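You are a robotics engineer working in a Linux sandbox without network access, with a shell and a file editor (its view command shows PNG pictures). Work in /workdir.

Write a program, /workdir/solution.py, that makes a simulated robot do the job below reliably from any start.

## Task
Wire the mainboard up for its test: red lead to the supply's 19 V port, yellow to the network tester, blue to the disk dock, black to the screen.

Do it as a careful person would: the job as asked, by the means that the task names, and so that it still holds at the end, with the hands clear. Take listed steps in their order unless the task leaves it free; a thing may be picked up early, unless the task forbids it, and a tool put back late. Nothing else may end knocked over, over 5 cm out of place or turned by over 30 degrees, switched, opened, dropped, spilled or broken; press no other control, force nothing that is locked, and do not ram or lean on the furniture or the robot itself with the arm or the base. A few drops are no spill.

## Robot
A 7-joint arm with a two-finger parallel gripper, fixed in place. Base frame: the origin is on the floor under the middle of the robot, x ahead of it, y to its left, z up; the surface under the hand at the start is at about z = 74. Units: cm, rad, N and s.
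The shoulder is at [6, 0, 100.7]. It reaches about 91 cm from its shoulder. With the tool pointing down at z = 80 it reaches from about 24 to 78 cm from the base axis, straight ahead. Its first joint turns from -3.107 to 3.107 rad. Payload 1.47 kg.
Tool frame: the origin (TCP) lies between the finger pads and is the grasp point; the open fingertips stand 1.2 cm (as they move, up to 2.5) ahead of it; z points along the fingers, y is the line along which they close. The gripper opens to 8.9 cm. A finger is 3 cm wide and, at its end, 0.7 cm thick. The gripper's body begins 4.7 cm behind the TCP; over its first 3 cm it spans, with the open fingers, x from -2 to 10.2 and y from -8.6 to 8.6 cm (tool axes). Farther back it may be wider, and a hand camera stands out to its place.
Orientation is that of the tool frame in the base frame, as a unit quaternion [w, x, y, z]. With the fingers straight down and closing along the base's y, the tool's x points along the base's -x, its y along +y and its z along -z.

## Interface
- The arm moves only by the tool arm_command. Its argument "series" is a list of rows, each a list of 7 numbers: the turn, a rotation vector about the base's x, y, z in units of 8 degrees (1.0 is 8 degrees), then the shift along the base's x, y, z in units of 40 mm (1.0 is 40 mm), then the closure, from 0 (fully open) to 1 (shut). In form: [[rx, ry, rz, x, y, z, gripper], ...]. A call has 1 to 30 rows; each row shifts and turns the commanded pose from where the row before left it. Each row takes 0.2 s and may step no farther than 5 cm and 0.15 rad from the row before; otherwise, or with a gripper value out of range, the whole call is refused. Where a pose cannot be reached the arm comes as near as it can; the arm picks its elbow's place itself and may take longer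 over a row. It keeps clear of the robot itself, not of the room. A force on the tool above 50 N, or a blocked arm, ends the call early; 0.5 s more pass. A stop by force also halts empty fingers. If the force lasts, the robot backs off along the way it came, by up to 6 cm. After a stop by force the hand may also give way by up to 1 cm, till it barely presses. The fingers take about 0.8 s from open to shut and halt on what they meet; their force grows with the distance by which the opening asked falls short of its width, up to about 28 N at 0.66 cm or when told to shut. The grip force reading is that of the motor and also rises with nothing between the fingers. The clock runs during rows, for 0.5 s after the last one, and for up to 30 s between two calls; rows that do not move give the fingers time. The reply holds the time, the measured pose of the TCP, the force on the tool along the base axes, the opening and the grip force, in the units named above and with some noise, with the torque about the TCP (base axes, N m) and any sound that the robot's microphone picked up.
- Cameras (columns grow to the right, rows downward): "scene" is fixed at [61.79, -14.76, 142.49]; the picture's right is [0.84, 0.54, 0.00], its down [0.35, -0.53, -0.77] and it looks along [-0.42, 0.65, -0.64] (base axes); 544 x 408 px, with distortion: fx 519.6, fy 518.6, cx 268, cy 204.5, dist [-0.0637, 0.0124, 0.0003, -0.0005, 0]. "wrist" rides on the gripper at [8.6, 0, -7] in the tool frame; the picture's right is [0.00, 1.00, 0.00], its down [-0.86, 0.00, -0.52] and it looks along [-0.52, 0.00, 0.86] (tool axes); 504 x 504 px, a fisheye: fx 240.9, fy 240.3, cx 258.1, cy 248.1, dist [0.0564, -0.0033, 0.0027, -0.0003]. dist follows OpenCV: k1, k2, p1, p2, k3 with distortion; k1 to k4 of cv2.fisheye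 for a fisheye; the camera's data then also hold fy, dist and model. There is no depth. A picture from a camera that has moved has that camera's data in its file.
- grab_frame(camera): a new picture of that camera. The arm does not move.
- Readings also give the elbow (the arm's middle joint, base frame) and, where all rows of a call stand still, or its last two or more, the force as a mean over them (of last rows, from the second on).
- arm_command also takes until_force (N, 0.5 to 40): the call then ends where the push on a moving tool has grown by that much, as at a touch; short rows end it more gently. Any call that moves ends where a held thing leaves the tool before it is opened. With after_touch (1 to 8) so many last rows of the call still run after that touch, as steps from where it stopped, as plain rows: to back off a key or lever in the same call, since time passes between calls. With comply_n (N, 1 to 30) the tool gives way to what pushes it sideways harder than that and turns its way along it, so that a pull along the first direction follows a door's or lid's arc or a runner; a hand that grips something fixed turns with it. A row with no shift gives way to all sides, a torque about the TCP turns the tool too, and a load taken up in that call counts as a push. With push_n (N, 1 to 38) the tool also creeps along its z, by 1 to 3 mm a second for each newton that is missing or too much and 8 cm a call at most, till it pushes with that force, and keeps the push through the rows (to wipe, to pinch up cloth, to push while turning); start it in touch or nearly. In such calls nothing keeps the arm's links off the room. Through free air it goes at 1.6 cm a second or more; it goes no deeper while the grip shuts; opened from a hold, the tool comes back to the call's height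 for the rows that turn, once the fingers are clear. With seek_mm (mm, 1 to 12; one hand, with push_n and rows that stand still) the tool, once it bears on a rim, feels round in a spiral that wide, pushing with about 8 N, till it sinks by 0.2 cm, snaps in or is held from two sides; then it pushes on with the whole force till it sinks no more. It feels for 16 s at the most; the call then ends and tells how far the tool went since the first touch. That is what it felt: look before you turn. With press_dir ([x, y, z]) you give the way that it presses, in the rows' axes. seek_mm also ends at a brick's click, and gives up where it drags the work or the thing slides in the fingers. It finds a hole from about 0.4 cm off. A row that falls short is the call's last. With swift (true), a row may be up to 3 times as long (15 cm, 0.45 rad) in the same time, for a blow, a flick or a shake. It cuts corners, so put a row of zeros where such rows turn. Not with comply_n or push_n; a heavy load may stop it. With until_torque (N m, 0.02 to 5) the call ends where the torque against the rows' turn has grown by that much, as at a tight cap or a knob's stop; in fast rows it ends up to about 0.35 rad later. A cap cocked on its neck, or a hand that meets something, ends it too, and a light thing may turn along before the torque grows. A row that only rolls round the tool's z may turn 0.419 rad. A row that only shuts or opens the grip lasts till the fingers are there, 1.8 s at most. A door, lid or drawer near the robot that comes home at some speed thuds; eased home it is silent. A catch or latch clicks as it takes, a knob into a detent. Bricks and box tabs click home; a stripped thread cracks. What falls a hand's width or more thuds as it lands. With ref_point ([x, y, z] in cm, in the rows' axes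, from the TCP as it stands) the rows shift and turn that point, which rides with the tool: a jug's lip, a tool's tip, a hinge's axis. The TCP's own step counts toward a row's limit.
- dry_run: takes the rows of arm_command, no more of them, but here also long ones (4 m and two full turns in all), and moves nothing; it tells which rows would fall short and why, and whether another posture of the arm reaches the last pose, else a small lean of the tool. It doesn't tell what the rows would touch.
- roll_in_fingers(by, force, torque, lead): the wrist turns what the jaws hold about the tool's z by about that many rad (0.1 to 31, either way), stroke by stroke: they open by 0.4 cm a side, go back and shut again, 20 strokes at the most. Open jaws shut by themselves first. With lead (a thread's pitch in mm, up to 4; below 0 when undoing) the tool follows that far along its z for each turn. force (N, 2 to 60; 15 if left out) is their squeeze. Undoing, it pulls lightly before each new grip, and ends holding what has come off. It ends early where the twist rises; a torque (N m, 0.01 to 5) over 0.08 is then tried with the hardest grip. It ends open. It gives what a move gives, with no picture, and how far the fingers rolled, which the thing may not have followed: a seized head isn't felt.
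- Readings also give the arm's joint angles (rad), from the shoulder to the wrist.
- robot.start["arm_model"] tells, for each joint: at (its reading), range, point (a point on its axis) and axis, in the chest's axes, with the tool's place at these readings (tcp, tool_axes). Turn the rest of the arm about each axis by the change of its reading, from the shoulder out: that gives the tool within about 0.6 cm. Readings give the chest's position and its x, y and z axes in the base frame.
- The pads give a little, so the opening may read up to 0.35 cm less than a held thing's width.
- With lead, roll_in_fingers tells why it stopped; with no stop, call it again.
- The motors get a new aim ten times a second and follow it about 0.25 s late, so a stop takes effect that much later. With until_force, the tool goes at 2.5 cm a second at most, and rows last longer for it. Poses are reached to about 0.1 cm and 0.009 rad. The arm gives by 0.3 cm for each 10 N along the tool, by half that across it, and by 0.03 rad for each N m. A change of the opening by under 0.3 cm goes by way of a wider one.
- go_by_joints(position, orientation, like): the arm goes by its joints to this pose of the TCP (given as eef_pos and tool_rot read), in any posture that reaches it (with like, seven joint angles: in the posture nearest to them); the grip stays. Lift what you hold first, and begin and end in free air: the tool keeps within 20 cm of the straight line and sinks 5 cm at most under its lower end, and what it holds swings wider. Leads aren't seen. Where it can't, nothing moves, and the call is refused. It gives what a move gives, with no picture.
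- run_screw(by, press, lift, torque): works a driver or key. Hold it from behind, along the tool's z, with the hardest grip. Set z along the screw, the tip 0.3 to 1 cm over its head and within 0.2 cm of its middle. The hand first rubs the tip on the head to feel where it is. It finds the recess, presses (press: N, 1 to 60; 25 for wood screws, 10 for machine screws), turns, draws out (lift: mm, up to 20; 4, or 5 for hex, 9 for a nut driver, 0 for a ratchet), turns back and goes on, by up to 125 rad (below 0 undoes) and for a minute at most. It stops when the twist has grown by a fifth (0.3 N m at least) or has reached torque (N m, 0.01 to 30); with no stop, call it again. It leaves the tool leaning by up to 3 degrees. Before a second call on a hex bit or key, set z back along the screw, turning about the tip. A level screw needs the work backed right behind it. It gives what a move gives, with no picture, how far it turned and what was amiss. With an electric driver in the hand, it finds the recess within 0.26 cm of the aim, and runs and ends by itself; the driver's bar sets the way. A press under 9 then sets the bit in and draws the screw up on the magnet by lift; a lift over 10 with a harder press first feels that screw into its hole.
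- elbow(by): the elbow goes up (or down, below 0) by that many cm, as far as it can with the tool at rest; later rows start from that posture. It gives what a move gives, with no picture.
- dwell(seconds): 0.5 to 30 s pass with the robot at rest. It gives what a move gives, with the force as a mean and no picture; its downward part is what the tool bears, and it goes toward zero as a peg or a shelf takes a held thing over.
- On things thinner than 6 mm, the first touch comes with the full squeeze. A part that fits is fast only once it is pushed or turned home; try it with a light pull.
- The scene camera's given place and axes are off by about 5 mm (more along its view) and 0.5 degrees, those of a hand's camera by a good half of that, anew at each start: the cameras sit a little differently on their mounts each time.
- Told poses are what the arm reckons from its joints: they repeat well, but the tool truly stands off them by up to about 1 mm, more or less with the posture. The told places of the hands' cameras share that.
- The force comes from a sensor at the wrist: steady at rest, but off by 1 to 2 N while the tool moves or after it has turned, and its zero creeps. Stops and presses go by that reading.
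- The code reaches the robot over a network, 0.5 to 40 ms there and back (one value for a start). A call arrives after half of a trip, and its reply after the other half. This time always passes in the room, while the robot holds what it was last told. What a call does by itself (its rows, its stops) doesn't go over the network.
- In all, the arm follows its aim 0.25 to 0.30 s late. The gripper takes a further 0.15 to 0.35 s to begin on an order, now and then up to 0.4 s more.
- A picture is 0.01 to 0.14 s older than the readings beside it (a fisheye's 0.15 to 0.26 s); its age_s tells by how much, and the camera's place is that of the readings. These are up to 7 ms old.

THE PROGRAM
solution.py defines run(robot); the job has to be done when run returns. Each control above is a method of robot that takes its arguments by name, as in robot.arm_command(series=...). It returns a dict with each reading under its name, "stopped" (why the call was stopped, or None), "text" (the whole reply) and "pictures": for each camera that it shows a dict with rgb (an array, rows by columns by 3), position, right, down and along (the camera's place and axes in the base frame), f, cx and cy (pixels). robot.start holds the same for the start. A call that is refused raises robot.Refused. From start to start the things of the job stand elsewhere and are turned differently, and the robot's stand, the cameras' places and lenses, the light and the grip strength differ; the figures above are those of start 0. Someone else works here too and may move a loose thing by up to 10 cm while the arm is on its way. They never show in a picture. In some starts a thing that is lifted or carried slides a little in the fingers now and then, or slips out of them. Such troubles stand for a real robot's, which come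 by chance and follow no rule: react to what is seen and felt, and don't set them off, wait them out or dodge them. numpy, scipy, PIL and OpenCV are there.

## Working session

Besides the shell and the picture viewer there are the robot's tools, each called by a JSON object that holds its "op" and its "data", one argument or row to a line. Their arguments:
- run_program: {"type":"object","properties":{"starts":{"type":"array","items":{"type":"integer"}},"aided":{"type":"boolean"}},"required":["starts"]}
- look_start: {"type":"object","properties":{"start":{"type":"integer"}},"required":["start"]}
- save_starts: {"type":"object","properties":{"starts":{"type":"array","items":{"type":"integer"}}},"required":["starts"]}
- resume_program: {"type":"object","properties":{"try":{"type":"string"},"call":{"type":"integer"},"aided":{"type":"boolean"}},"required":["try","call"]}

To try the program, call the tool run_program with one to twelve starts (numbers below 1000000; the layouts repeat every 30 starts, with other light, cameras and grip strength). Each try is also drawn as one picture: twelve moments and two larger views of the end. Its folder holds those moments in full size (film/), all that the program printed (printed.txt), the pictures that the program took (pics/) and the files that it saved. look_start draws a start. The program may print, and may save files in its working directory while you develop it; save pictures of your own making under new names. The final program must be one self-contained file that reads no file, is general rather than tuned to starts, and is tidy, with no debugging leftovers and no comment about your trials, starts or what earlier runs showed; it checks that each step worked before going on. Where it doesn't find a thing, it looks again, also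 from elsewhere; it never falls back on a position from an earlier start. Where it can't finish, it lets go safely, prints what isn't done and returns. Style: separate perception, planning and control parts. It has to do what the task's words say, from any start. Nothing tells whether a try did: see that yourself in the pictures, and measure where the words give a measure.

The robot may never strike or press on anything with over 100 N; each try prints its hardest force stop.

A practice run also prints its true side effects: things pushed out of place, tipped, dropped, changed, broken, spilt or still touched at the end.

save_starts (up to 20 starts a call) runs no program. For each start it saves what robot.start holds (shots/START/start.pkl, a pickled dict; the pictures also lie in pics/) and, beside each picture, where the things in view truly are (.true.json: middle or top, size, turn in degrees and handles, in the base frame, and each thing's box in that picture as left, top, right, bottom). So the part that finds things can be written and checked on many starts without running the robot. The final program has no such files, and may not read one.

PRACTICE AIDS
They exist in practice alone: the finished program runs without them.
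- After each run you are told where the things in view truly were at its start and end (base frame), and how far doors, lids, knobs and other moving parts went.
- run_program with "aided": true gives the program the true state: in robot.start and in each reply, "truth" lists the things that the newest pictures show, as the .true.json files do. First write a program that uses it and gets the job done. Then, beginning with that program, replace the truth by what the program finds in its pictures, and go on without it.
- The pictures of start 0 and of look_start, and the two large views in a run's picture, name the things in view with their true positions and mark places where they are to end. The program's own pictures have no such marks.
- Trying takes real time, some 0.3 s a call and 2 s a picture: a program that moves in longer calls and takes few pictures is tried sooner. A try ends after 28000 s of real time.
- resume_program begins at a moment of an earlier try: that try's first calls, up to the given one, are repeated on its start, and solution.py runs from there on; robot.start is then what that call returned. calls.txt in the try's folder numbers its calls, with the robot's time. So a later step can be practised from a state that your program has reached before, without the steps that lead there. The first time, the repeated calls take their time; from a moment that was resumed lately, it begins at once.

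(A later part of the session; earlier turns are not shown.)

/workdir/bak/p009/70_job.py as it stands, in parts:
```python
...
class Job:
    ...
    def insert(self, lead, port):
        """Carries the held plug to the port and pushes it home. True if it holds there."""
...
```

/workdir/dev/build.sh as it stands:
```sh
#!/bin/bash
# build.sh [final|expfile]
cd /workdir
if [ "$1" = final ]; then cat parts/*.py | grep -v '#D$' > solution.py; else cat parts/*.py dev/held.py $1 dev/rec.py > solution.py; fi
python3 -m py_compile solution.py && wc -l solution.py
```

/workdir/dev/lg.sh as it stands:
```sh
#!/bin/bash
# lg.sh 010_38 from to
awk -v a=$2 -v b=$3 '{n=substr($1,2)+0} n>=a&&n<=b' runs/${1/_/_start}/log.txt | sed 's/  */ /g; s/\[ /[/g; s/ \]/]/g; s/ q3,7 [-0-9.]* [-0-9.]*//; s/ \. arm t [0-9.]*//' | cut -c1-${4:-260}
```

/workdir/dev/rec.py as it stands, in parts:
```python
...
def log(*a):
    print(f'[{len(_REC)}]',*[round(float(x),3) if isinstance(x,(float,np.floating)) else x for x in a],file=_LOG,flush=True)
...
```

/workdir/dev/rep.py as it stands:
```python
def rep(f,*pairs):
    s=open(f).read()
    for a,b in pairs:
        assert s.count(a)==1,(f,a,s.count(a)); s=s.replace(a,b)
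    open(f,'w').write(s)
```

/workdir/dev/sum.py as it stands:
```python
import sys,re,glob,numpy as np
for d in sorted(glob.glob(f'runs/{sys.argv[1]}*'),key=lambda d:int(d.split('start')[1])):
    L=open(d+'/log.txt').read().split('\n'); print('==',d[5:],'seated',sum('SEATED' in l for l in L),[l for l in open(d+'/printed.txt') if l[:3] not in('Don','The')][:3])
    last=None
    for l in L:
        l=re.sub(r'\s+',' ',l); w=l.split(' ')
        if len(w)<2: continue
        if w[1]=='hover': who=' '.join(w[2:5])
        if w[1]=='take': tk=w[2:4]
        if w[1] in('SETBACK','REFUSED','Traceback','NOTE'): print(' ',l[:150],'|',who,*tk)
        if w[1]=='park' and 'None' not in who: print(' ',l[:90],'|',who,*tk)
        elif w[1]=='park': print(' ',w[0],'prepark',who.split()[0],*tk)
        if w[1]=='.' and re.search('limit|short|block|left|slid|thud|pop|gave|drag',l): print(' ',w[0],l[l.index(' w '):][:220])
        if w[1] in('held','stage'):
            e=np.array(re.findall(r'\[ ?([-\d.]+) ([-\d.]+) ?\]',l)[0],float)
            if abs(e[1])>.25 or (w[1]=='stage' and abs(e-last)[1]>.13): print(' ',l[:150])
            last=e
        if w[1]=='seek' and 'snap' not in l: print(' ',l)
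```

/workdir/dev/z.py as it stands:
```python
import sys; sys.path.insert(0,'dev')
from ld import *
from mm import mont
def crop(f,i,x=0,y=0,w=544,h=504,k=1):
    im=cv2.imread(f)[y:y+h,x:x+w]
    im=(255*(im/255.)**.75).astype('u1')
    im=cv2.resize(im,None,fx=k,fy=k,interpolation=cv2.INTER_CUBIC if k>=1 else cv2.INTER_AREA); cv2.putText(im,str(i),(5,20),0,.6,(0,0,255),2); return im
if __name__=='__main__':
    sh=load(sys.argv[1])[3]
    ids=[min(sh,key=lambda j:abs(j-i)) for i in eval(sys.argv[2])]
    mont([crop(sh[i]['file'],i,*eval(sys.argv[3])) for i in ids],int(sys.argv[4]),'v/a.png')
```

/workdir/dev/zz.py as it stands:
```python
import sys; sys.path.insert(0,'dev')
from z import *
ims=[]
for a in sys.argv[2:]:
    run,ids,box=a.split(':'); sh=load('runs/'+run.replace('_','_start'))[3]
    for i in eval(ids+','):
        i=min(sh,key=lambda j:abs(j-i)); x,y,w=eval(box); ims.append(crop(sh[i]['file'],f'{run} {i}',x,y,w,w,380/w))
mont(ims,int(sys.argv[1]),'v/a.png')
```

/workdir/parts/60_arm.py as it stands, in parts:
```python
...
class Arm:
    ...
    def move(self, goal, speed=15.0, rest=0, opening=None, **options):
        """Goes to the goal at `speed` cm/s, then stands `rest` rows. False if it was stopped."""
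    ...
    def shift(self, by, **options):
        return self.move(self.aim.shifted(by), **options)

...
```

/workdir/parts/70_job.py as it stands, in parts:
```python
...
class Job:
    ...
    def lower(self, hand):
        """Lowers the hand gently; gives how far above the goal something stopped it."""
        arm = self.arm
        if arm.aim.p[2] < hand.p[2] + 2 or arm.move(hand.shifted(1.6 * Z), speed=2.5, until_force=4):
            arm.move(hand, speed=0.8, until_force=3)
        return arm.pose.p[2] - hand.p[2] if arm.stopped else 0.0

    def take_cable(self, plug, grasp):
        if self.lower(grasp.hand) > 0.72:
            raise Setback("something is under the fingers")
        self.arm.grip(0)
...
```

{"op": "run_program", "data": {
  "starts": [5011,7023,9034,12037,20021,30014,45015,60016,90017,120019,300018,600012]
}}

```text
start 5011: the program ran to its end; ended at 466 s after 314 calls; force stops 0; side effects: none; picture: runs/017_start5011/film.png
truly, at the start (base frame, cm): red lead middle [17.8, 49.5, 74.3]; red plug middle [25.4, 58.0, 74.5], turned -58.0 degrees; red plug middle [28.6, 52.7, 74.5], turned -58.0 degrees; yellow lead middle [36.7, 41.9, 74.3]; yellow plug middle [39.3, 53.2, 74.6], turned -29.0 degrees; yellow plug middle [44.7, 50.2, 74.6], turned -29.0 degrees; blue lead middle [44.8, 31.2, 74.3]; blue plug middle [49.7, 41.4, 74.4], turned -41.0 degrees; blue plug middle [54.3, 37.3, 74.4], turned -41.0 degrees; black lead middle [43.2, 21.5, 74.3]; black plug middle [47.6, 32.0, 74.5], turned -40.0 degrees; black plug middle [52.4, 28.1, 74.5], turned -39.0 degrees; red tape gun middle [15.1, 70.1, 76.9], turned 55.0 degrees
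truly, at the end (base frame, cm): red lead middle [29.8, 52.0, 75.3]; red plug middle [32.0, 64.5, 76.4], turned -45.0 degrees; red plug middle [42.3, 54.3, 76.6], turned -45.0 degrees; yellow lead middle [33.9, 50.1, 76.8]; yellow plug middle [39.3, 61.0, 81.4], turned -45.0 degrees; yellow plug middle [45.4, 51.4, 76.6], turned -45.0 degrees; blue lead middle [44.6, 36.8, 75.3]; blue plug middle [48.2, 48.3, 76.6], turned -45.0 degrees; blue plug middle [56.1, 40.4, 76.4], turned -45.0 degrees; black lead middle [50.6, 33.5, 76.7]; black plug middle [51.2, 45.3, 76.6], turned -45.0 degrees; black plug middle [62.3, 37.7, 81.2], turned -45.0 degrees; red tape gun middle [15.1, 70.1, 76.9], turned 55.0 degrees; hinge box middle [15.1, 90.7, 75.2], turned 45.0 degrees; brown carton right wall middle [-1.2, 80.8, 74.4], turned to 2.0 degrees (shut 90.0, open 0.0); brown carton right top flap middle [4.5, 86.5, 74.4], turned to -0.0 degrees (shut 90.0, open 0.0)
truly, parts that move: brown carton right wall turns from 90 (shut) to 0 (open) degrees: 2 at the start, 2 to 2 on the way, 2 at the end; brown carton right bottom flap turns from 90 (shut) to 0 (open) degrees: -0 at the start, -0 to -0 on the way, -0 at the end; brown carton right top flap turns from 90 (shut) to 0 (open) degrees: -0 at the start, -0 to -0 on the way, -0 at the end; brown carton back top flap turns from 90 (shut) to 0 (open) degrees: 0 at the start, 0 to 0 on the way, 0 at the end
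The black lead: the fingers missed the cable.
Done: the red lead joins board DC IN and supply left.
Done: the yellow lead joins board LAN and tester LAN.
Done: the blue lead joins board USB and dock USB.
Done: the black lead joins board VIDEO and screen VIDEO.

start 7023: the program ran to its end; ended at 427 s after 281 calls; force stops 0; side effects: none; picture: runs/017_start7023/film.png
truly, at the start (base frame, cm): red lead middle [21.3, 42.5, 74.3]; red plug middle [27.2, 52.2, 74.5], turned -47.0 degrees; red plug middle [31.4, 47.7, 74.5], turned -47.0 degrees; yellow lead middle [25.5, 33.9, 74.3]; yellow plug middle [33.7, 41.9, 74.6], turned -61.0 degrees; yellow plug middle [36.7, 36.5, 74.6], turned -61.0 degrees; blue lead middle [35.9, 22.7, 74.2]; blue plug middle [42.0, 32.3, 74.4], turned -49.0 degrees; blue plug middle [46.1, 27.6, 74.4], turned -49.0 degrees; black lead middle [44.9, 9.1, 74.3]; black plug middle [47.1, 20.2, 74.5], turned -27.0 degrees; black plug middle [52.6, 17.4, 74.5], turned -27.0 degrees
truly, at the end (base frame, cm): red lead middle [26.1, 41.5, 75.3]; red plug middle [28.5, 53.9, 76.4], turned -45.0 degrees; red plug middle [38.7, 43.7, 76.6], turned -45.0 degrees; yellow lead middle [30.6, 39.1, 76.8]; yellow plug middle [35.8, 50.4, 81.4], turned -45.0 degrees; yellow plug middle [41.7, 40.7, 76.5], turned -45.0 degrees; blue lead middle [41.0, 26.3, 75.3]; blue plug middle [44.7, 37.7, 76.6], turned -45.0 degrees; blue plug middle [52.6, 29.8, 76.4], turned -45.0 degrees; black lead middle [46.8, 23.0, 77.0]; black plug middle [47.6, 34.8, 76.6], turned -45.0 degrees; black plug middle [58.8, 27.1, 81.2], turned -45.0 degrees; red tape gun middle [11.5, 59.5, 76.9], turned 55.0 degrees; hinge box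 middle [11.5, 80.1, 75.2], turned 45.0 degrees; brown carton right wall middle [-4.7, 70.2, 74.4], turned to 2.0 degrees (shut 90.0, open 0.0); brown carton right top flap middle [0.9, 75.9, 74.4], turned to -0.0 degrees (shut 90.0, open 0.0)
truly, parts that move: brown carton right top flap turns from 90 (shut) to 0 (open) degrees: -0 at the start, -0 to -0 on the way, -0 at the end; brown carton right wall turns from 90 (shut) to 0 (open) degrees: 2 at the start, 2 to 2 on the way, 2 at the end; brown carton back top flap turns from 90 (shut) to 0 (open) degrees: 0 at the start, 0 to 0 on the way, 0 at the end
Done: the red lead joins board DC IN and supply left.
Done: the yellow lead joins board LAN and tester LAN.
Done: the blue lead joins board USB and dock USB.
Done: the black lead joins board VIDEO and screen VIDEO.

start 9034: the program ran to its end; ended at 480 s after 312 calls; force stops 0; side effects: none; picture: runs/017_start9034/film.png
truly, at the start (base frame, cm): red lead middle [25.9, 38.6, 74.3]; red plug middle [25.9, 49.9, 74.5], turned -16.0 degrees; red plug middle [31.8, 48.2, 74.5], turned -16.0 degrees; yellow lead middle [21.2, 29.8, 74.4]; yellow plug middle [27.3, 39.5, 74.7], turned -46.0 degrees; yellow plug middle [31.5, 35.1, 74.6], turned -48.0 degrees; blue lead middle [33.2, 28.6, 74.2]; blue plug middle [37.8, 39.0, 74.4], turned -40.0 degrees; blue plug middle [42.6, 35.0, 74.4], turned -40.0 degrees; black lead middle [42.7, 20.1, 74.3]; black plug middle [47.2, 30.5, 74.5], turned -39.0 degrees; black plug middle [52.0, 26.6, 74.5], turned -39.0 degrees
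truly, at the end (base frame, cm): red lead middle [22.9, 44.8, 75.1]; red plug middle [24.9, 57.4, 76.3], turned -44.0 degrees; red plug middle [35.2, 47.2, 76.6], turned -45.0 degrees; yellow lead middle [27.0, 42.7, 77.0]; yellow plug middle [32.2, 54.0, 81.4], turned -44.0 degrees; yellow plug middle [38.3, 44.4, 76.6], turned -45.0 degrees; blue lead middle [37.4, 29.9, 75.3]; blue plug middle [41.1, 41.2, 76.6], turned -45.0 degrees; blue plug middle [49.0, 33.4, 76.4], turned -45.0 degrees; black lead middle [43.4, 26.5, 76.9]; black plug middle [44.1, 38.3, 76.6], turned -45.0 degrees; black plug middle [55.2, 30.6, 81.2], turned -45.0 degrees; red tape gun middle [8.0, 63.0, 76.9], turned 55.0 degrees; hinge box middle [8.0, 83.7, 75.2], turned 45.0 degrees; brown carton right wall middle [-8.3, 73.7, 74.4], turned to 2.0 degrees (shut 90.0, open 0.0); brown carton right top flap middle [-2.6, 79.4, 74.4], turned to -0.0 degrees (shut 90.0, open 0.0)
truly, parts that move: brown carton right wall turns from 90 (shut) to 0 (open) degrees: 2 at the start, 2 to 2 on the way, 2 at the end; brown carton right top flap turns from 90 (shut) to 0 (open) degrees: -0 at the start, -0 to -0 on the way, -0 at the end; brown carton right bottom flap turns from 90 (shut) to 0 (open) degrees: -0 at the start, -0 to -0 on the way, -0 at the end
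Done: the red lead joins board DC IN and supply left.
Done: the yellow lead joins board LAN and tester LAN.
Done: the blue lead joins board USB and dock USB.
Done: the black lead joins board VIDEO and screen VIDEO.

start 12037: the program ran to its end; ended at 437 s after 299 calls; force stops 0; side effects: none; picture: runs/017_start12037/film.png
truly, at the start (base frame, cm): red lead middle [22.2, 46.3, 74.3]; red plug middle [29.1, 55.3, 74.5], turned -54.0 degrees; red plug middle [32.7, 50.3, 74.5], turned -54.0 degrees; yellow lead middle [30.5, 37.4, 74.3]; yellow plug middle [37.8, 46.4, 74.6], turned -55.0 degrees; yellow plug middle [41.3, 41.3, 74.6], turned -55.0 degrees; blue lead middle [45.4, 33.6, 74.2]; blue plug middle [50.0, 43.9, 74.4], turned -40.0 degrees; blue plug middle [54.8, 40.0, 74.4], turned -40.0 degrees; black lead middle [45.5, 22.5, 74.3]; black plug middle [55.2, 28.4, 74.5], turned -75.0 degrees; black plug middle [56.8, 22.4, 74.5], turned -75.0 degrees; red tape gun middle [18.6, 66.5, 76.9], turned 55.0 degrees; brown carton right bottom flap middle [-3.3, 71.6, 74.4], turned to -0.0 degrees (shut 90.0, open 0.0); brown carton right wall middle [2.4, 77.3, 74.4], turned to 2.0 degrees (shut 90.0, open 0.0)
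truly, at the end (base frame, cm): red lead middle [33.2, 48.5, 75.3]; red plug middle [35.5, 61.0, 76.4], turned -45.0 degrees; red plug middle [45.8, 50.8, 76.6], turned -45.0 degrees; yellow lead middle [37.7, 46.2, 76.8]; yellow plug middle [42.8, 57.5, 81.4], turned -45.0 degrees; yellow plug middle [48.9, 47.9, 76.5], turned -45.0 degrees; blue lead middle [48.2, 33.3, 75.3]; blue plug middle [51.7, 44.8, 76.6], turned -45.0 degrees; blue plug middle [59.7, 36.9, 76.4], turned -45.0 degrees; black lead middle [54.1, 30.0, 76.7]; black plug middle [54.7, 41.8, 76.6], turned -45.0 degrees; black plug middle [65.9, 34.2, 81.2], turned -45.0 degrees; red tape gun middle [18.6, 66.5, 76.9], turned 55.0 degrees; hinge box middle [18.6, 87.2, 75.2], turned 45.0 degrees; brown carton right wall middle [2.4, 77.3, 74.4], turned to 2.0 degrees (shut 90.0, open 0.0); brown carton right top flap middle [8.0, 82.9, 74.4], turned to -0.0 degrees (shut 90.0, open 0.0)
truly, parts that move: brown carton right bottom flap turns from 90 (shut) to 0 (open) degrees: -0 at the start, -0 to -0 on the way, -0 at the end; brown carton right wall turns from 90 (shut) to 0 (open) degrees: 2 at the start, 2 to 2 on the way, 2 at the end; brown carton right top flap turns from 90 (shut) to 0 (open) degrees: -0 at the start, -0 to -0 on the way, -0 at the end; brown carton back top flap turns from 90 (shut) to 0 (open) degrees: 0 at the start, 0 to 0 on the way, 0 at the end
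Done: the red lead joins board DC IN and supply left.
Done: the yellow lead joins board LAN and tester LAN.
Done: the blue lead joins board USB and dock USB.
Done: the black lead joins board VIDEO and screen VIDEO.

start 20021: the program ran to its end; ended at 530 s after 341 calls; force stops 0; side effects: none; picture: runs/017_start20021/film.png
truly, at the start (base frame, cm): red lead middle [22.8, 45.1, 74.3]; red plug middle [31.7, 50.2, 74.5], turned -64.0 degrees; red plug middle [34.4, 44.6, 74.5], turned -64.0 degrees; yellow lead middle [20.8, 32.5, 74.3]; yellow plug middle [27.3, 42.0, 74.6], turned -50.0 degrees; yellow plug middle [31.3, 37.2, 74.6], turned -50.0 degrees; blue lead middle [33.7, 30.5, 74.2]; blue plug middle [40.2, 39.8, 74.4], turned -51.0 degrees; blue plug middle [44.1, 34.9, 74.4], turned -51.0 degrees; black lead middle [39.7, 17.0, 74.3]; black plug middle [43.3, 27.7, 74.5], turned -34.0 degrees; black plug middle [48.4, 24.2, 74.5], turned -34.0 degrees; red tape gun middle [8.0, 63.0, 76.9], turned 55.0 degrees
truly, at the end (base frame, cm): red lead middle [22.0, 46.3, 75.3]; red plug middle [24.9, 57.5, 76.4], turned -45.0 degrees; red plug middle [35.2, 47.2, 76.6], turned -45.0 degrees; yellow lead middle [27.0, 42.8, 76.8]; yellow plug middle [32.2, 54.0, 81.4], turned -45.0 degrees; yellow plug middle [38.3, 44.4, 76.6], turned -45.0 degrees; blue lead middle [36.9, 30.6, 75.2]; blue plug middle [41.0, 41.2, 76.5], turned -45.0 degrees; blue plug middle [49.0, 33.3, 76.4], turned -45.0 degrees; black lead middle [43.4, 26.5, 76.7]; black plug middle [44.1, 38.3, 76.6], turned -45.0 degrees; black plug middle [55.3, 30.6, 81.2], turned -45.0 degrees; red tape gun middle [8.0, 63.0, 76.9], turned 55.0 degrees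; hinge box middle [8.0, 83.7, 75.2], turned 45.0 degrees; brown carton right wall middle [-8.3, 73.7, 74.4], turned to 2.0 degrees (shut 90.0, open 0.0); brown carton right top flap middle [-2.6, 79.4, 74.4], turned to -0.0 degrees (shut 90.0, open 0.0)
truly, parts that move: brown carton right top flap turns from 90 (shut) to 0 (open) degrees: -0 at the start, -0 to -0 on the way, -0 at the end; brown carton right wall turns from 90 (shut) to 0 (open) degrees: 2 at the start, 2 to 2 on the way, 2 at the end; brown carton back top flap turns from 90 (shut) to 0 (open) degrees: 0 at the start, 0 to 0 on the way, 0 at the end
The black lead: something is in the fingers' way.
Done: the red lead joins board DC IN and supply left.
Done: the yellow lead joins board LAN and tester LAN.
Done: the blue lead joins board USB and dock USB.
Done: the black lead joins board VIDEO and screen VIDEO.

start 30014: the program ran to its end; ended at 443 s after 308 calls; force stops 0; side effects: none; picture: runs/017_start30014/film.png
truly, at the start (base frame, cm): red lead middle [13.9, 45.3, 74.3]; red plug middle [17.1, 56.2, 74.5], turned -33.0 degrees; red plug middle [22.3, 52.8, 74.5], turned -33.0 degrees; yellow lead middle [24.3, 41.5, 74.3]; yellow plug middle [30.6, 51.1, 74.6], turned -49.0 degrees; yellow plug middle [34.7, 46.5, 74.6], turned -49.0 degrees; blue lead middle [34.8, 28.0, 74.2]; blue plug middle [37.5, 39.0, 74.4], turned -30.0 degrees; blue plug middle [42.9, 36.0, 74.4], turned -30.0 degrees; black lead middle [44.4, 25.8, 74.3]; black plug middle [49.0, 36.1, 74.5], turned -39.0 degrees; black plug middle [53.8, 32.2, 74.5], turned -39.0 degrees; red tape gun middle [8.0, 70.1, 76.9], turned 55.0 degrees
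truly, at the end (base frame, cm): red lead middle [22.6, 52.1, 75.3]; red plug middle [24.9, 64.5, 76.4], turned -45.0 degrees; red plug middle [35.2, 54.3, 76.6], turned -45.0 degrees; yellow lead middle [27.1, 49.7, 76.8]; yellow plug middle [32.2, 61.1, 81.4], turned -45.0 degrees; yellow plug middle [38.3, 51.4, 76.6], turned -45.0 degrees; blue lead middle [37.7, 36.7, 75.3]; blue plug middle [41.1, 48.3, 76.6], turned -45.0 degrees; blue plug middle [49.1, 40.4, 76.4], turned -45.0 degrees; black lead middle [43.3, 33.5, 77.0]; black plug middle [44.1, 45.4, 76.6], turned -45.0 degrees; black plug middle [55.3, 37.7, 81.2], turned -45.0 degrees; red tape gun middle [8.0, 70.1, 76.9], turned 55.0 degrees; hinge box middle [8.0, 90.7, 75.2], turned 45.0 degrees; brown carton right wall middle [-8.3, 80.8, 74.4], turned to 2.0 degrees (shut 90.0, open 0.0); brown carton right top flap middle [-2.6, 86.5, 74.4], turned to -0.0 degrees (shut 90.0, open 0.0)
truly, parts that move: brown carton right wall turns from 90 (shut) to 0 (open) degrees: 2 at the start, 2 to 2 on the way, 2 at the end; brown carton right bottom flap turns from 90 (shut) to 0 (open) degrees: -0 at the start, -0 to -0 on the way, -0 at the end; brown carton right top flap turns from 90 (shut) to 0 (open) degrees: -0 at the start, -0 to -0 on the way, -0 at the end; brown carton back top flap turns from 90 (shut) to 0 (open) degrees: 0 at the start, 0 to 0 on the way, 0 at the end
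Done: the red lead joins board DC IN and supply left.
Done: the yellow lead joins board LAN and tester LAN.
Done: the blue lead joins board USB and dock USB.
Done: the black lead joins board VIDEO and screen VIDEO.

start 45015: the program ran to its end; ended at 460 s after 312 calls; force stops 0; side effects: none; picture: runs/017_start45015/film.png
truly, at the start (base frame, cm): red lead middle [15.7, 48.7, 74.3]; red plug middle [24.3, 56.1, 74.5], turned -65.0 degrees; red plug middle [26.9, 50.4, 74.5], turned -65.0 degrees; yellow lead middle [33.9, 41.5, 74.3]; yellow plug middle [36.0, 52.8, 74.6], turned -26.0 degrees; yellow plug middle [41.6, 50.1, 74.6], turned -26.0 degrees; blue lead middle [38.7, 31.4, 74.2]; blue plug middle [43.5, 41.7, 74.4], turned -41.0 degrees; blue plug middle [48.2, 37.6, 74.4], turned -41.0 degrees; black lead middle [39.9, 22.8, 74.3]; black plug middle [47.9, 30.8, 74.5], turned -61.0 degrees; black plug middle [50.9, 25.4, 74.5], turned -61.0 degrees; red tape gun middle [15.1, 70.1, 76.9], turned 55.0 degrees
truly, at the end (base frame, cm): red lead middle [29.7, 52.1, 75.2]; red plug middle [32.0, 64.5, 76.3], turned -45.0 degrees; red plug middle [42.3, 54.3, 76.6], turned -45.0 degrees; yellow lead middle [34.2, 49.7, 76.8]; yellow plug middle [39.3, 61.1, 81.4], turned -45.0 degrees; yellow plug middle [45.4, 51.4, 76.6], turned -45.0 degrees; blue lead middle [44.6, 36.8, 75.3]; blue plug middle [48.2, 48.3, 76.6], turned -45.0 degrees; blue plug middle [56.1, 40.4, 76.4], turned -45.0 degrees; black lead middle [50.6, 33.5, 76.7]; black plug middle [51.2, 45.3, 76.6], turned -45.0 degrees; black plug middle [62.3, 37.7, 81.2], turned -45.0 degrees; red tape gun middle [15.1, 70.1, 76.9], turned 55.0 degrees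; hinge box middle [15.1, 90.7, 75.2], turned 45.0 degrees; brown carton right wall middle [-1.2, 80.8, 74.4], turned to 2.0 degrees (shut 90.0, open 0.0); brown carton right top flap middle [4.5, 86.5, 74.4], turned to -0.0 degrees (shut 90.0, open 0.0)
truly, parts that move: brown carton right wall turns from 90 (shut) to 0 (open) degrees: 2 at the start, 2 to 2 on the way, 2 at the end; brown carton right bottom flap turns from 90 (shut) to 0 (open) degrees: -0 at the start, -0 to -0 on the way, -0 at the end; brown carton right top flap turns from 90 (shut) to 0 (open) degrees: -0 at the start, -0 to -0 on the way, -0 at the end
Done: the red lead joins board DC IN and supply left.
Done: the yellow lead joins board LAN and tester LAN.
Done: the blue lead joins board USB and dock USB.
Done: the black lead joins board VIDEO and screen VIDEO.

start 60016: the program ran to its end; ended at 463 s after 300 calls; force stops 0; side effects: none; picture: runs/017_start60016/film.png
truly, at the start (base frame, cm): red lead middle [23.8, 40.1, 74.3]; red plug middle [29.2, 50.1, 74.5], turned -45.0 degrees; red plug middle [33.6, 45.7, 74.5], turned -45.0 degrees; yellow lead middle [33.8, 31.6, 74.3]; yellow plug middle [39.4, 41.7, 74.6], turned -45.0 degrees; yellow plug middle [43.8, 37.3, 74.6], turned -45.0 degrees; blue lead middle [41.1, 19.8, 74.2]; blue plug middle [48.0, 28.8, 74.4], turned -54.0 degrees; blue plug middle [51.7, 23.8, 74.4], turned -54.0 degrees; black lead middle [51.7, 19.0, 74.3]; black plug middle [59.5, 27.4, 74.5], turned -64.0 degrees; black plug middle [62.3, 21.9, 74.5], turned -64.0 degrees; red tape gun middle [18.6, 59.5, 76.9], turned 55.0 degrees; brown carton right bottom flap middle [-3.3, 64.6, 74.4], turned to -0.0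 degrees (shut 90.0, open 0.0); brown carton right wall middle [2.4, 70.2, 74.4], turned to 2.0 degrees (shut 90.0, open 0.0); brown carton back bottom flap middle [-6.1, 66.8, 75.1], turned to 0.0 degrees (shut 90.0, open 0.0)
truly, at the end (base frame, cm): red lead middle [33.2, 41.5, 75.3]; red plug middle [35.5, 53.9, 76.4], turned -45.0 degrees; red plug middle [45.8, 43.7, 76.6], turned -45.0 degrees; yellow lead middle [37.7, 39.1, 76.7]; yellow plug middle [42.8, 50.4, 81.3], turned -45.0 degrees; yellow plug middle [48.9, 40.8, 76.6], turned -45.0 degrees; blue lead middle [48.2, 26.2, 75.2]; blue plug middle [51.7, 37.7, 76.6], turned -45.0 degrees; blue plug middle [59.7, 29.8, 76.4], turned -45.0 degrees; black lead middle [54.5, 22.6, 76.9]; black plug middle [54.7, 34.7, 76.6], turned -45.0 degrees; black plug middle [65.9, 27.1, 81.2], turned -45.0 degrees; red tape gun middle [18.6, 59.5, 76.9], turned 55.0 degrees; hinge box middle [18.6, 80.1, 75.2], turned 45.0 degrees; brown carton right wall middle [2.4, 70.2, 74.4], turned to 2.0 degrees (shut 90.0, open 0.0); brown carton right top flap middle [8.0, 75.9, 74.4], turned to -0.0 degrees (shut 90.0, open 0.0)
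truly, parts that move: brown carton right bottom flap turns from 90 (shut) to 0 (open) degrees: -0 at the start, -0 to -0 on the way, -0 at the end; brown carton right wall turns from 90 (shut) to 0 (open) degrees: 2 at the start, 2 to 2 on the way, 2 at the end; brown carton back bottom flap turns from 90 (shut) to 0 (open) degrees: 0 at the start, 0 to 0 on the way, 0 at the end; brown carton right top flap turns from 90 (shut) to 0 (open) degrees: -0 at the start, -0 to -0 on the way, -0 at the end
Done: the red lead joins board DC IN and supply left.
Done: the yellow lead joins board LAN and tester LAN.
Done: the blue lead joins board USB and dock USB.
Done: the black lead joins board VIDEO and screen VIDEO.

start 90017: the program ran to its end; ended at 454 s after 297 calls; force stops 0; side effects: none; picture: runs/017_start90017/film.png
truly, at the start (base frame, cm): red lead middle [21.7, 49.6, 74.3]; red plug middle [29.3, 58.0, 74.5], turned -58.0 degrees; red plug middle [32.6, 52.8, 74.5], turned -58.0 degrees; yellow lead middle [29.9, 38.2, 74.3]; yellow plug middle [35.3, 48.4, 74.6], turned -44.0 degrees; yellow plug middle [39.8, 44.1, 74.6], turned -44.0 degrees; blue lead middle [41.8, 27.4, 74.2]; blue plug middle [44.2, 38.1, 74.4], turned -23.0 degrees; blue plug middle [49.9, 35.7, 74.4], turned -23.0 degrees; black lead middle [38.8, 14.6, 74.2]; black plug middle [45.0, 24.1, 74.5], turned -49.0 degrees; black plug middle [49.0, 19.4, 74.5], turned -49.0 degrees
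truly, at the end (base frame, cm): red lead middle [29.8, 44.9, 75.3]; red plug middle [32.0, 57.5, 76.4], turned -45.0 degrees; red plug middle [42.3, 47.2, 76.6], turned -45.0 degrees; yellow lead middle [33.8, 43.0, 76.7]; yellow plug middle [39.3, 54.0, 81.4], turned -45.0 degrees; yellow plug middle [45.3, 44.3, 76.5], turned -44.0 degrees; blue lead middle [44.2, 33.9, 78.9]; blue plug middle [48.2, 41.3, 76.6], turned -45.0 degrees; blue plug middle [56.1, 33.3, 76.4], turned -45.0 degrees; black lead middle [50.6, 26.5, 76.7]; black plug middle [51.1, 38.3, 76.6], turned -45.0 degrees; black plug middle [62.3, 30.6, 81.2], turned -45.0 degrees; red tape gun middle [15.1, 63.0, 76.9], turned 55.0 degrees; hinge box middle [15.1, 83.7, 75.2], turned 45.0 degrees; brown carton right wall middle [-1.2, 73.7, 74.4], turned to 2.0 degrees (shut 90.0, open 0.0); brown carton right top flap middle [4.5, 79.4, 74.4], turned to -0.0 degrees (shut 90.0, open 0.0)
truly, parts that move: brown carton right wall turns from 90 (shut) to 0 (open) degrees: 2 at the start, 2 to 2 on the way, 2 at the end; brown carton right top flap turns from 90 (shut) to 0 (open) degrees: -0 at the start, -0 to -0 on the way, -0 at the end; brown carton back top flap turns from 90 (shut) to 0 (open) degrees: 0 at the start, 0 to 0 on the way, 0 at the end
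Done: the red lead joins board DC IN and supply left.
Done: the yellow lead joins board LAN and tester LAN.
Done: the blue lead joins board USB and dock USB.
Done: the black lead joins board VIDEO and screen VIDEO.

start 120019: the program ran to its end; ended at 485 s after 303 calls; force stops 0; side effects: none; picture: runs/017_start120019/film.png
truly, at the start (base frame, cm): red lead middle [16.0, 54.9, 74.3]; red plug middle [22.7, 64.0, 74.5], turned -53.0 degrees; red plug middle [26.5, 59.1, 74.5], turned -53.0 degrees; yellow lead middle [22.0, 41.4, 74.3]; yellow plug middle [22.4, 52.9, 74.6], turned -18.0 degrees; yellow plug middle [28.3, 51.1, 74.6], turned -18.0 degrees; blue lead middle [30.5, 38.9, 74.2]; blue plug middle [34.5, 49.5, 74.4], turned -37.0 degrees; blue plug middle [39.5, 45.8, 74.4], turned -37.0 degrees; black lead middle [35.2, 31.4, 74.3]; black plug middle [42.5, 40.1, 74.5], turned -56.0 degrees; black plug middle [45.9, 34.9, 74.5], turned -56.0 degrees
truly, at the end (base frame, cm): red lead middle [19.1, 55.6, 75.3]; red plug middle [21.4, 68.1, 76.4], turned -45.0 degrees; red plug middle [31.7, 57.8, 76.6], turned -45.0 degrees; yellow lead middle [23.5, 53.2, 76.8]; yellow plug middle [28.7, 64.6, 81.4], turned -45.0 degrees; yellow plug middle [34.7, 55.0, 76.6], turned -45.0 degrees; blue lead middle [33.9, 40.5, 75.3]; blue plug middle [37.6, 51.8, 76.6], turned -45.0 degrees; blue plug middle [45.5, 43.9, 76.4], turned -45.0 degrees; black lead middle [39.7, 37.1, 76.9]; black plug middle [40.5, 48.9, 76.5], turned -45.0 degrees; black plug middle [51.7, 41.2, 81.2], turned -45.0 degrees; red tape gun middle [4.5, 73.6, 76.9], turned 55.0 degrees; hinge box middle [4.5, 94.3, 75.2], turned 45.0 degrees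; brown carton right wall middle [-11.8, 84.3, 74.4], turned to 2.0 degrees (shut 90.0, open 0.0); brown carton right top flap middle [-6.2, 90.0, 74.4], turned to -0.0 degrees (shut 90.0, open 0.0)
truly, parts that move: brown carton back top flap turns from 90 (shut) to 0 (open) degrees: 0 at the start, 0 to 0 on the way, 0 at the end; brown carton right top flap turns from 90 (shut) to 0 (open) degrees: -0 at the start, -0 to -0 on the way, -0 at the end; brown carton right wall turns from 90 (shut) to 0 (open) degrees: 2 at the start, 2 to 2 on the way, 2 at the end; brown carton right bottom flap turns from 90 (shut) to 0 (open) degrees: -0 at the start, -0 to -0 on the way, -0 at the end
Done: the red lead joins board DC IN and supply left.
Done: the yellow lead joins board LAN and tester LAN.
Done: the blue lead joins board USB and dock USB.
Done: the black lead joins board VIDEO and screen VIDEO.

start 300018: the program ran to its end; ended at 611 s after 390 calls; force stops 0; side effects: none; picture: runs/017_start300018/film.png
truly, at the start (base frame, cm): red lead middle [25.7, 33.2, 74.3]; red plug middle [27.4, 44.4, 74.5], turned -25.0 degrees; red plug middle [33.0, 41.8, 74.5], turned -25.0 degrees; yellow lead middle [33.9, 28.5, 74.3]; yellow plug middle [38.4, 39.2, 74.6], turned -39.0 degrees; yellow plug middle [43.2, 35.3, 74.6], turned -39.0 degrees; blue lead middle [42.6, 17.3, 74.3]; blue plug middle [46.4, 28.0, 74.4], turned -36.0 degrees; blue plug middle [51.5, 24.3, 74.5], turned -35.0 degrees; black lead middle [47.0, 18.0, 74.4]; black plug middle [57.1, 22.9, 74.5], turned -77.0 degrees; black plug middle [58.3, 17.1, 74.5], turned -81.0 degrees; red tape gun middle [15.1, 55.9, 76.9], turned 55.0 degrees
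truly, at the end (base frame, cm): red lead middle [29.7, 37.9, 75.3]; red plug middle [32.0, 50.4, 76.4], turned -45.0 degrees; red plug middle [42.3, 40.1, 76.6], turned -45.0 degrees; yellow lead middle [34.2, 35.6, 76.8]; yellow plug middle [39.3, 46.9, 81.4], turned -45.0 degrees; yellow plug middle [45.4, 37.3, 76.6], turned -45.0 degrees; blue lead middle [44.8, 22.7, 75.3]; blue plug middle [48.2, 34.2, 76.6], turned -45.0 degrees; blue plug middle [56.1, 26.3, 76.4], turned -45.0 degrees; black lead middle [50.4, 19.4, 77.0]; black plug middle [51.2, 31.2, 76.6], turned -45.0 degrees; black plug middle [62.3, 23.6, 81.2], turned -45.0 degrees; red tape gun middle [15.1, 55.9, 76.9], turned 55.0 degrees; hinge box middle [15.1, 76.6, 75.2], turned 45.0 degrees; brown carton right wall middle [-1.2, 66.7, 74.4], turned to 2.0 degrees (shut 90.0, open 0.0); brown carton right top flap middle [4.5, 72.3, 74.4], turned to -0.0 degrees (shut 90.0, open 0.0)
truly, parts that move: brown carton right wall turns from 90 (shut) to 0 (open) degrees: 2 at the start, 2 to 2 on the way, 2 at the end; brown carton right bottom flap turns from 90 (shut) to 0 (open) degrees: -0 at the start, -0 to -0 on the way, -0 at the end; brown carton right top flap turns from 90 (shut) to 0 (open) degrees: -0 at the start, -0 to -0 on the way, -0 at the end
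Done: the red lead joins board DC IN and supply left.
Done: the yellow lead joins board LAN and tester LAN.
Done: the blue lead joins board USB and dock USB.
Done: the black lead joins board VIDEO and screen VIDEO.

start 600012: the program ran to its end; ended at 582 s after 368 calls; force stops 0; side effects: none; picture: runs/017_start600012/film.png
truly, at the start (base frame, cm): red lead middle [26.1, 44.0, 74.3]; red plug middle [32.0, 53.7, 74.5], turned -48.0 degrees; red plug middle [36.2, 49.1, 74.5], turned -48.0 degrees; yellow lead middle [36.6, 33.6, 74.3]; yellow plug middle [38.1, 45.0, 74.6], turned -23.0 degrees; yellow plug middle [43.8, 42.6, 74.6], turned -23.0 degrees; blue lead middle [48.3, 21.6, 74.5]; blue plug middle [49.9, 32.4, 74.4], turned -22.0 degrees; blue plug middle [55.6, 30.0, 74.4], turned -22.0 degrees; black lead middle [42.5, 12.7, 74.3]; black plug middle [45.7, 23.6, 74.5], turned -32.0 degrees; black plug middle [51.0, 20.2, 74.5], turned -32.0 degrees
truly, at the end (base frame, cm): red lead middle [29.7, 45.0, 75.3]; red plug middle [32.0, 57.5, 76.4], turned -45.0 degrees; red plug middle [42.3, 47.2, 76.6], turned -45.0 degrees; yellow lead middle [34.2, 42.6, 76.8]; yellow plug middle [39.3, 54.0, 81.4], turned -45.0 degrees; yellow plug middle [45.4, 44.4, 76.6], turned -45.0 degrees; blue lead middle [44.4, 30.2, 75.3]; blue plug middle [48.2, 41.2, 76.6], turned -45.0 degrees; blue plug middle [56.1, 33.4, 76.4], turned -45.0 degrees; black lead middle [50.6, 26.4, 76.7]; black plug middle [51.2, 38.3, 76.6], turned -45.0 degrees; black plug middle [62.3, 30.6, 81.2], turned -45.0 degrees; red tape gun middle [15.1, 63.0, 76.9], turned 55.0 degrees; hinge box middle [15.1, 83.7, 75.2], turned 45.0 degrees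; brown carton right wall middle [-1.2, 73.7, 74.4], turned to 2.0 degrees (shut 90.0, open 0.0); brown carton right top flap middle [4.5, 79.4, 74.4], turned to -0.0 degrees (shut 90.0, open 0.0)
truly, parts that move: brown carton right top flap turns from 90 (shut) to 0 (open) degrees: -0 at the start, -0 to -0 on the way, -0 at the end; brown carton right wall turns from 90 (shut) to 0 (open) degrees: 2 at the start, 2 to 2 on the way, 2 at the end; brown carton right bottom flap turns from 90 (shut) to 0 (open) degrees: -0 at the start, -0 to -0 on the way, -0 at the end
The red lead: something is in the fingers' way.
The black lead: something is in the fingers' way.
Done: the red lead joins board DC IN and supply left.
Done: the yellow lead joins board LAN and tester LAN.
Done: the blue lead joins board USB and dock USB.
Done: the black lead joins board VIDEO and screen VIDEO.
```

```bash
cd /workdir; python3 dev/sum.py 017 | grep -v " park \|draw clear" | cut -c1-170; grep -h "19V" runs/01[47]*/log.txt | head -2 | cut -c1-200; grep -h "drift" runs/01[47]*/log.txt | python3 -c "
import sys,re,numpy as np
v=np.array([[float(x) for x in re.findall(r'-?\d+\.\d*',l)] for l in sys.stdin]); print(len(v),v.min(0),v.max(0))"; grep -h " share " runs/01[47]*/log.txt | awk '{print $NF}' | sort -n | head -3;  grep -h " pull " runs/01[47]*/log.txt | awk '{print $NF}' | sort -n | sed -n '1,3p;$p'; grep -h cpu runs/017*/log.txt | head -3
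```

```text
== 017_start5011 seated 8 []
  [227] SETBACK the fingers missed the cable | black board VIDEO 2.094 5.5
== 017_start7023 seated 8 []
== 017_start9034 seated 8 []
  [39] held [-1.885 0. 2.195] 1.07 [0.12 0.65] 
  [43] stage board DC IN [0.18 0.08] 
== 017_start12037 seated 8 []
== 017_start20021 seated 8 []
  [243] SETBACK something is in the fingers' way | black board VIDEO 0.594 1.9
== 017_start30014 seated 8 []
== 017_start45015 seated 8 []
== 017_start60016 seated 8 []
== 017_start90017 seated 8 []
== 017_start120019 seated 8 []
== 017_start300018 seated 8 []
  [235] held [-1.869 0. 2.572] 1.65 [0.48 0.71] 
  [239] stage dock USB [0.6 0.71] 
  [242] seek 0.63 
  [245] NOTE rock -0.15 0.258 snap  | blue dock USB 0.291 1.9
  [248] NOTE push failed dock USB | blue dock USB 0.291 1.9
  [249]  w 1.59 q3,7 0.0 2.665 heard: pop
== 017_start600012 seated 8 []
  [67] SETBACK something is in the fingers' way | red board DC 0.657 1.9
  [268] SETBACK something is in the fingers' way | black board VIDEO 1.968 0.3
[11] 19V supply left [[0.8659271001815796, 0.836381196975708], [0.8658451437950134, 0.8153043985366821]]
[11] 19V supply right [[0.8560171723365784, 0.8856642842292786], [0.839846670627594, 0.8934245109558105], [0.8579699397087097, 0.9135885238647461]]
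183 [-0.12 -0.06  0.88] [0.06  0.09  0.997]
0.992
1.0
1.0
0.629
1.937
2.485
5.515
[303] cpu 33.89
[299] cpu 32.41
[341] cpu 42.157
```

View /workdir/runs/017_start90017/film.png

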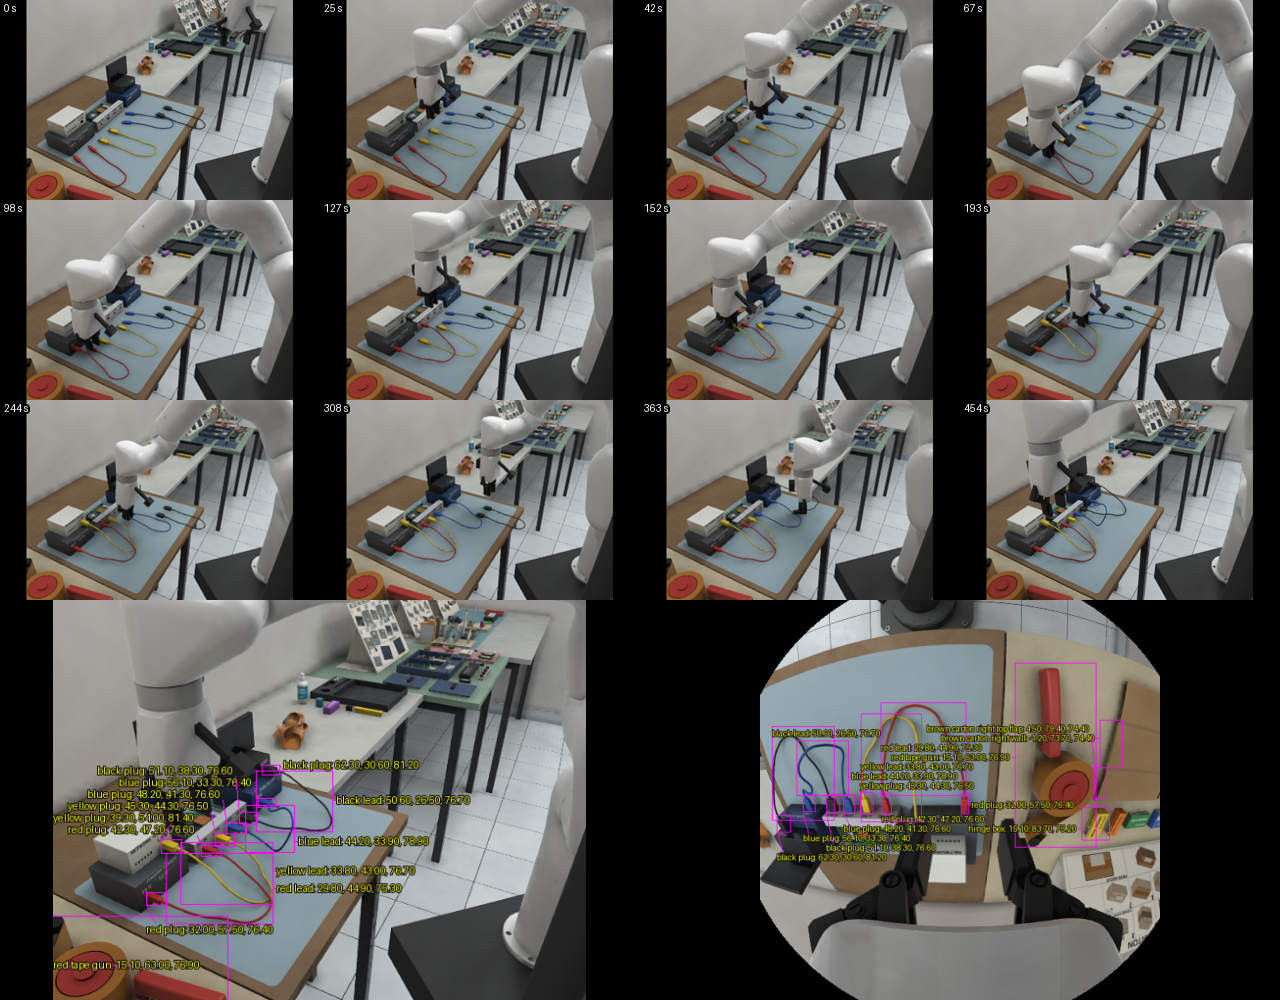

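```bash
cd /workdir && dev/lg.sh 017_300018 227 250 190; python3 dev/zz.py 4 017_300018:228,235,239,245:150,130,220
```

```text
[227] d [-2.39 -6.03 -7.35] p [48.42 -19.98 84.64] F [-0.1 0.1 0.4] M [-0.01 -0.04 0.01] w 2.64 
[228] cand blue [-9.724 -11.057] 29 0.966 
[228] close 0.966 [0.115 0.139 0.] 
[228] take 0.291 1.9 2.7 True
[229] d [0.01 0.21 0.03] p [48.36 -19.82 84.66] F [-0.1 -0. 0.4] M [0. -0.03 0.01] w 2.64 
[230] d [0. 0. -6.4] p [48.39 -19.84 78.33] F [-0.2 0.1 0.1] M [0. -0.04 0.] w 2.64 {'until_force': 4} 
[231] d [0. 0. -1.6] p [48.41 -19.87 76.92] F [-0.4 0.3 1.2] M [-0.04 -0.03 0.] w 2.64 {'until_force': 3} stopped in row 10: force
[232] d [0. 0. 0.13] p [48.4 -19.82 77.03] F [0.4 0.1 0.2] M [-0.02 0.04 -0.01] w 2.64 
[233] d [0. 0. 0.] p [48.41 -19.81 77.01] F [0.4 0. 0.2] M [-0.05 0.01 -0.01] w 1.68 
[234] d [0. 0. 0.] p [48.42 -19.82 77.03] F [0.3 0.1 0.] M [-0.06 0.01 -0.01] w 1.65 
[235] held [-1.869 0. 2.572] 1.65 [0.48 0.71] 
[236] d [0. 0. 5.03] p [48.42 -19.79 82.04] F [0.4 0.1 -0.5] M [-0.01 0.03 0.] w 1.65 
[237] d [4.98 -1.29 -0.1] p [53.43 -21.13 81.87] F [-0.2 0.5 -0.8] M [-0.1 -0.03 -0.01] w 1.65 
[238] d [0. 0. -3.14] p [53.39 -21.12 78.79] F [0.1 0.5 -0.5] M [-0.08 -0.03 0.] w 1.65 
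[239] stage dock USB [0.6 0.71] 
[240] d [2.3 0. 0.] p [55.69 -21.16 78.77] F [-0.2 0.4 -0.8] M [-0.05 -0.02 -0.02] w 1.65 
[241] d [2.4 0. 0.] p [56.61 -21.21 78.73] F [-0.8 -0. 0.] M [-0.01 0.06 0.] w 1.65 {'until_force': 5} stopped in row 9: force
[241] touch 0.283
[242] d [0. 0. 0.] p [57.28 -21.14 78.71] F [-8.3 0.9 1.2] M [-0. 0.03 0.] w 1.65 {'push_n': 15, 'seek_mm': 6} the tool went since the first touch: [0.41, 0.51, -0.03] | stopped in row 8: it
[242] seek 0.63 
[243] d [-0.32 -0. -0.4] p [57.33 -21.15 78.27] F [-12.2 1.2 5.1] M [0.18 0.19 0.06] w 1.59 {'push_n': 12} heard: snap
[244] d [0. 0. 0.] p [57.29 -21.14 78.24] F [-1.6 -0.4 0.2] M [0.11 0.13 0.01] w 1.59 {'push_n': 1} 
[245] NOTE rock -0.15 0.258 snap 
[246] d [0. 0. 0.] p [57.29 -21.13 78.25] F [-0.6 -0.7 -0.4] M [0.1 0.18 0.] w 1.59 
[247] d [-0.14 -0. 0.] p [57.28 -21.14 78.24] F [0. -0.9 -0.4] M [0.1 0.14 0.] w 1.59 
[247] pull 0.629
[248] d [0.14 0. 0.] p [57.29 -21.13 78.25] F [-2.2 -1.5 -0.6] M [0.08 0.19 -0.02] w 1.59 
[248] NOTE push failed dock USB
[249] d [-4. -0. 0.] p [53.47 -21.13 78.31] F [0.1 0.1 0.] M [0. 0. 0.] w 1.59 heard: pop
[249] park [-4.258 -13.25 1.967] [-6.246 -16.626 0.45]
[250] d [0. 0. 0.08] p [53.42 -21.09 78.39] F [-0.1 0.1 -0.3] M [-0.01 -0.03 0.] w 1.59 {'until_force': 5} 
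```

View /workdir/v/a.png

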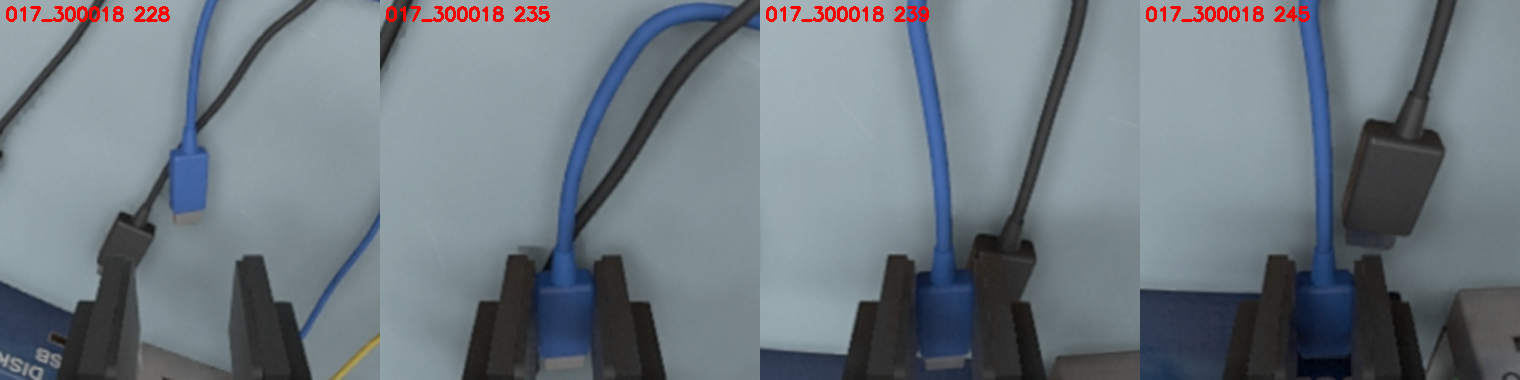

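```bash
cd /workdir && python3 - <<'E'
import sys; sys.path.insert(0,'dev')
from rep import rep
rep('parts/70_job.py',('''        arm = self.arm
        force = arm.force
        arm.shift(-0.14 * inward, rest=3)
        log("pull", (arm.force - force) @ inward)  #D
        holds = (arm.force - force) @ inward > 1 and "pop" not in arm.sounds
        arm.shift(0.14 * inward)
        return holds
''','''        """Tries the plug with a light pull, and eases off as soon as it resists."""
        arm = self.arm
        start, force = arm.aim, arm.force
        for _ in range(3):
            arm.shift(-0.14 * inward, rest=3)
            log("pull", (arm.force - force) @ inward)  #D
            resists = (arm.force - force) @ inward > 1.2
            if resists:
                break
        arm.move(start)
        return resists and "pop" not in arm.sounds
'''))
E
dev/lg.sh 017_300018 224 226 100; python3 dev/mkres.py 017_300018 225 "J.handle(Errand(LEADS[2],'dock USB',True),J.search(LEADS[2])[0])" && dev/build.sh dev/exp7.py
```

```text
[224] . go_ t 369.0 d [0. 0. 0.] p [50.83 -13.99 92.] F [-0.6 0.1 0.1] M [-0.01 -0.09 0.] w 1.35 
[225] d [0. 0. 0.] p [50.82 -14.01 91.99] F [-0.4 -0.2 -0.] M [0.04 -0.06 0.] w 2.43 
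[226] cand blue [-9.754 -11.235] 30 0.911 
[226] hover blue dock USB 0.233 1.9
1361 solution.py
```

{"op": "resume_program", "data": {
  "try": "017_start300018",
  "call": 225
}}

```text
start 300018: the program ran to its end; ended at 413 s after 28 calls; force stops 0; side effects: none; picture: runs/018_start300018/film.png
truly, at the start (base frame, cm): red lead middle [25.7, 33.2, 74.3]; red plug middle [27.4, 44.4, 74.5], turned -25.0 degrees; red plug middle [33.0, 41.8, 74.5], turned -25.0 degrees; yellow lead middle [33.9, 28.5, 74.3]; yellow plug middle [38.4, 39.2, 74.6], turned -39.0 degrees; yellow plug middle [43.2, 35.3, 74.6], turned -39.0 degrees; blue lead middle [42.6, 17.3, 74.3]; blue plug middle [46.4, 28.0, 74.4], turned -36.0 degrees; blue plug middle [51.5, 24.3, 74.5], turned -35.0 degrees; black lead middle [47.0, 18.0, 74.4]; black plug middle [57.1, 22.9, 74.5], turned -77.0 degrees; black plug middle [58.3, 17.1, 74.5], turned -81.0 degrees; red tape gun middle [15.1, 55.9, 76.9], turned 55.0 degrees
truly, at the end (base frame, cm): red lead middle [29.7, 37.9, 75.3]; red plug middle [32.0, 50.4, 76.4], turned -45.0 degrees; red plug middle [42.3, 40.1, 76.6], turned -45.0 degrees; yellow lead middle [34.2, 35.6, 76.8]; yellow plug middle [39.3, 46.9, 81.4], turned -45.0 degrees; yellow plug middle [45.4, 37.3, 76.6], turned -45.0 degrees; blue lead middle [44.7, 22.8, 75.4]; blue plug middle [48.2, 34.2, 76.6], turned -45.0 degrees; blue plug middle [56.0, 26.2, 76.5], turned -45.0 degrees; black lead middle [46.0, 15.2, 74.4]; black plug middle [52.5, 25.0, 74.5], turned -54.0 degrees; black plug middle [57.9, 17.0, 74.5], turned -61.0 degrees
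truly, parts that move: brown carton right top flap turns from 90 (shut) to 0 (open) degrees: -0 at the start, -0 to -0 on the way, -0 at the end; brown carton right wall turns from 90 (shut) to 0 (open) degrees: 2 at the start, 2 to 2 on the way, 2 at the end
Done: the red lead joins board DC IN and supply left.
Done: the yellow lead joins board LAN and tester LAN.
Done: the blue lead joins board USB and dock USB.
Not done: the black lead isn't plugged in at board VIDEO or screen VIDEO.
```

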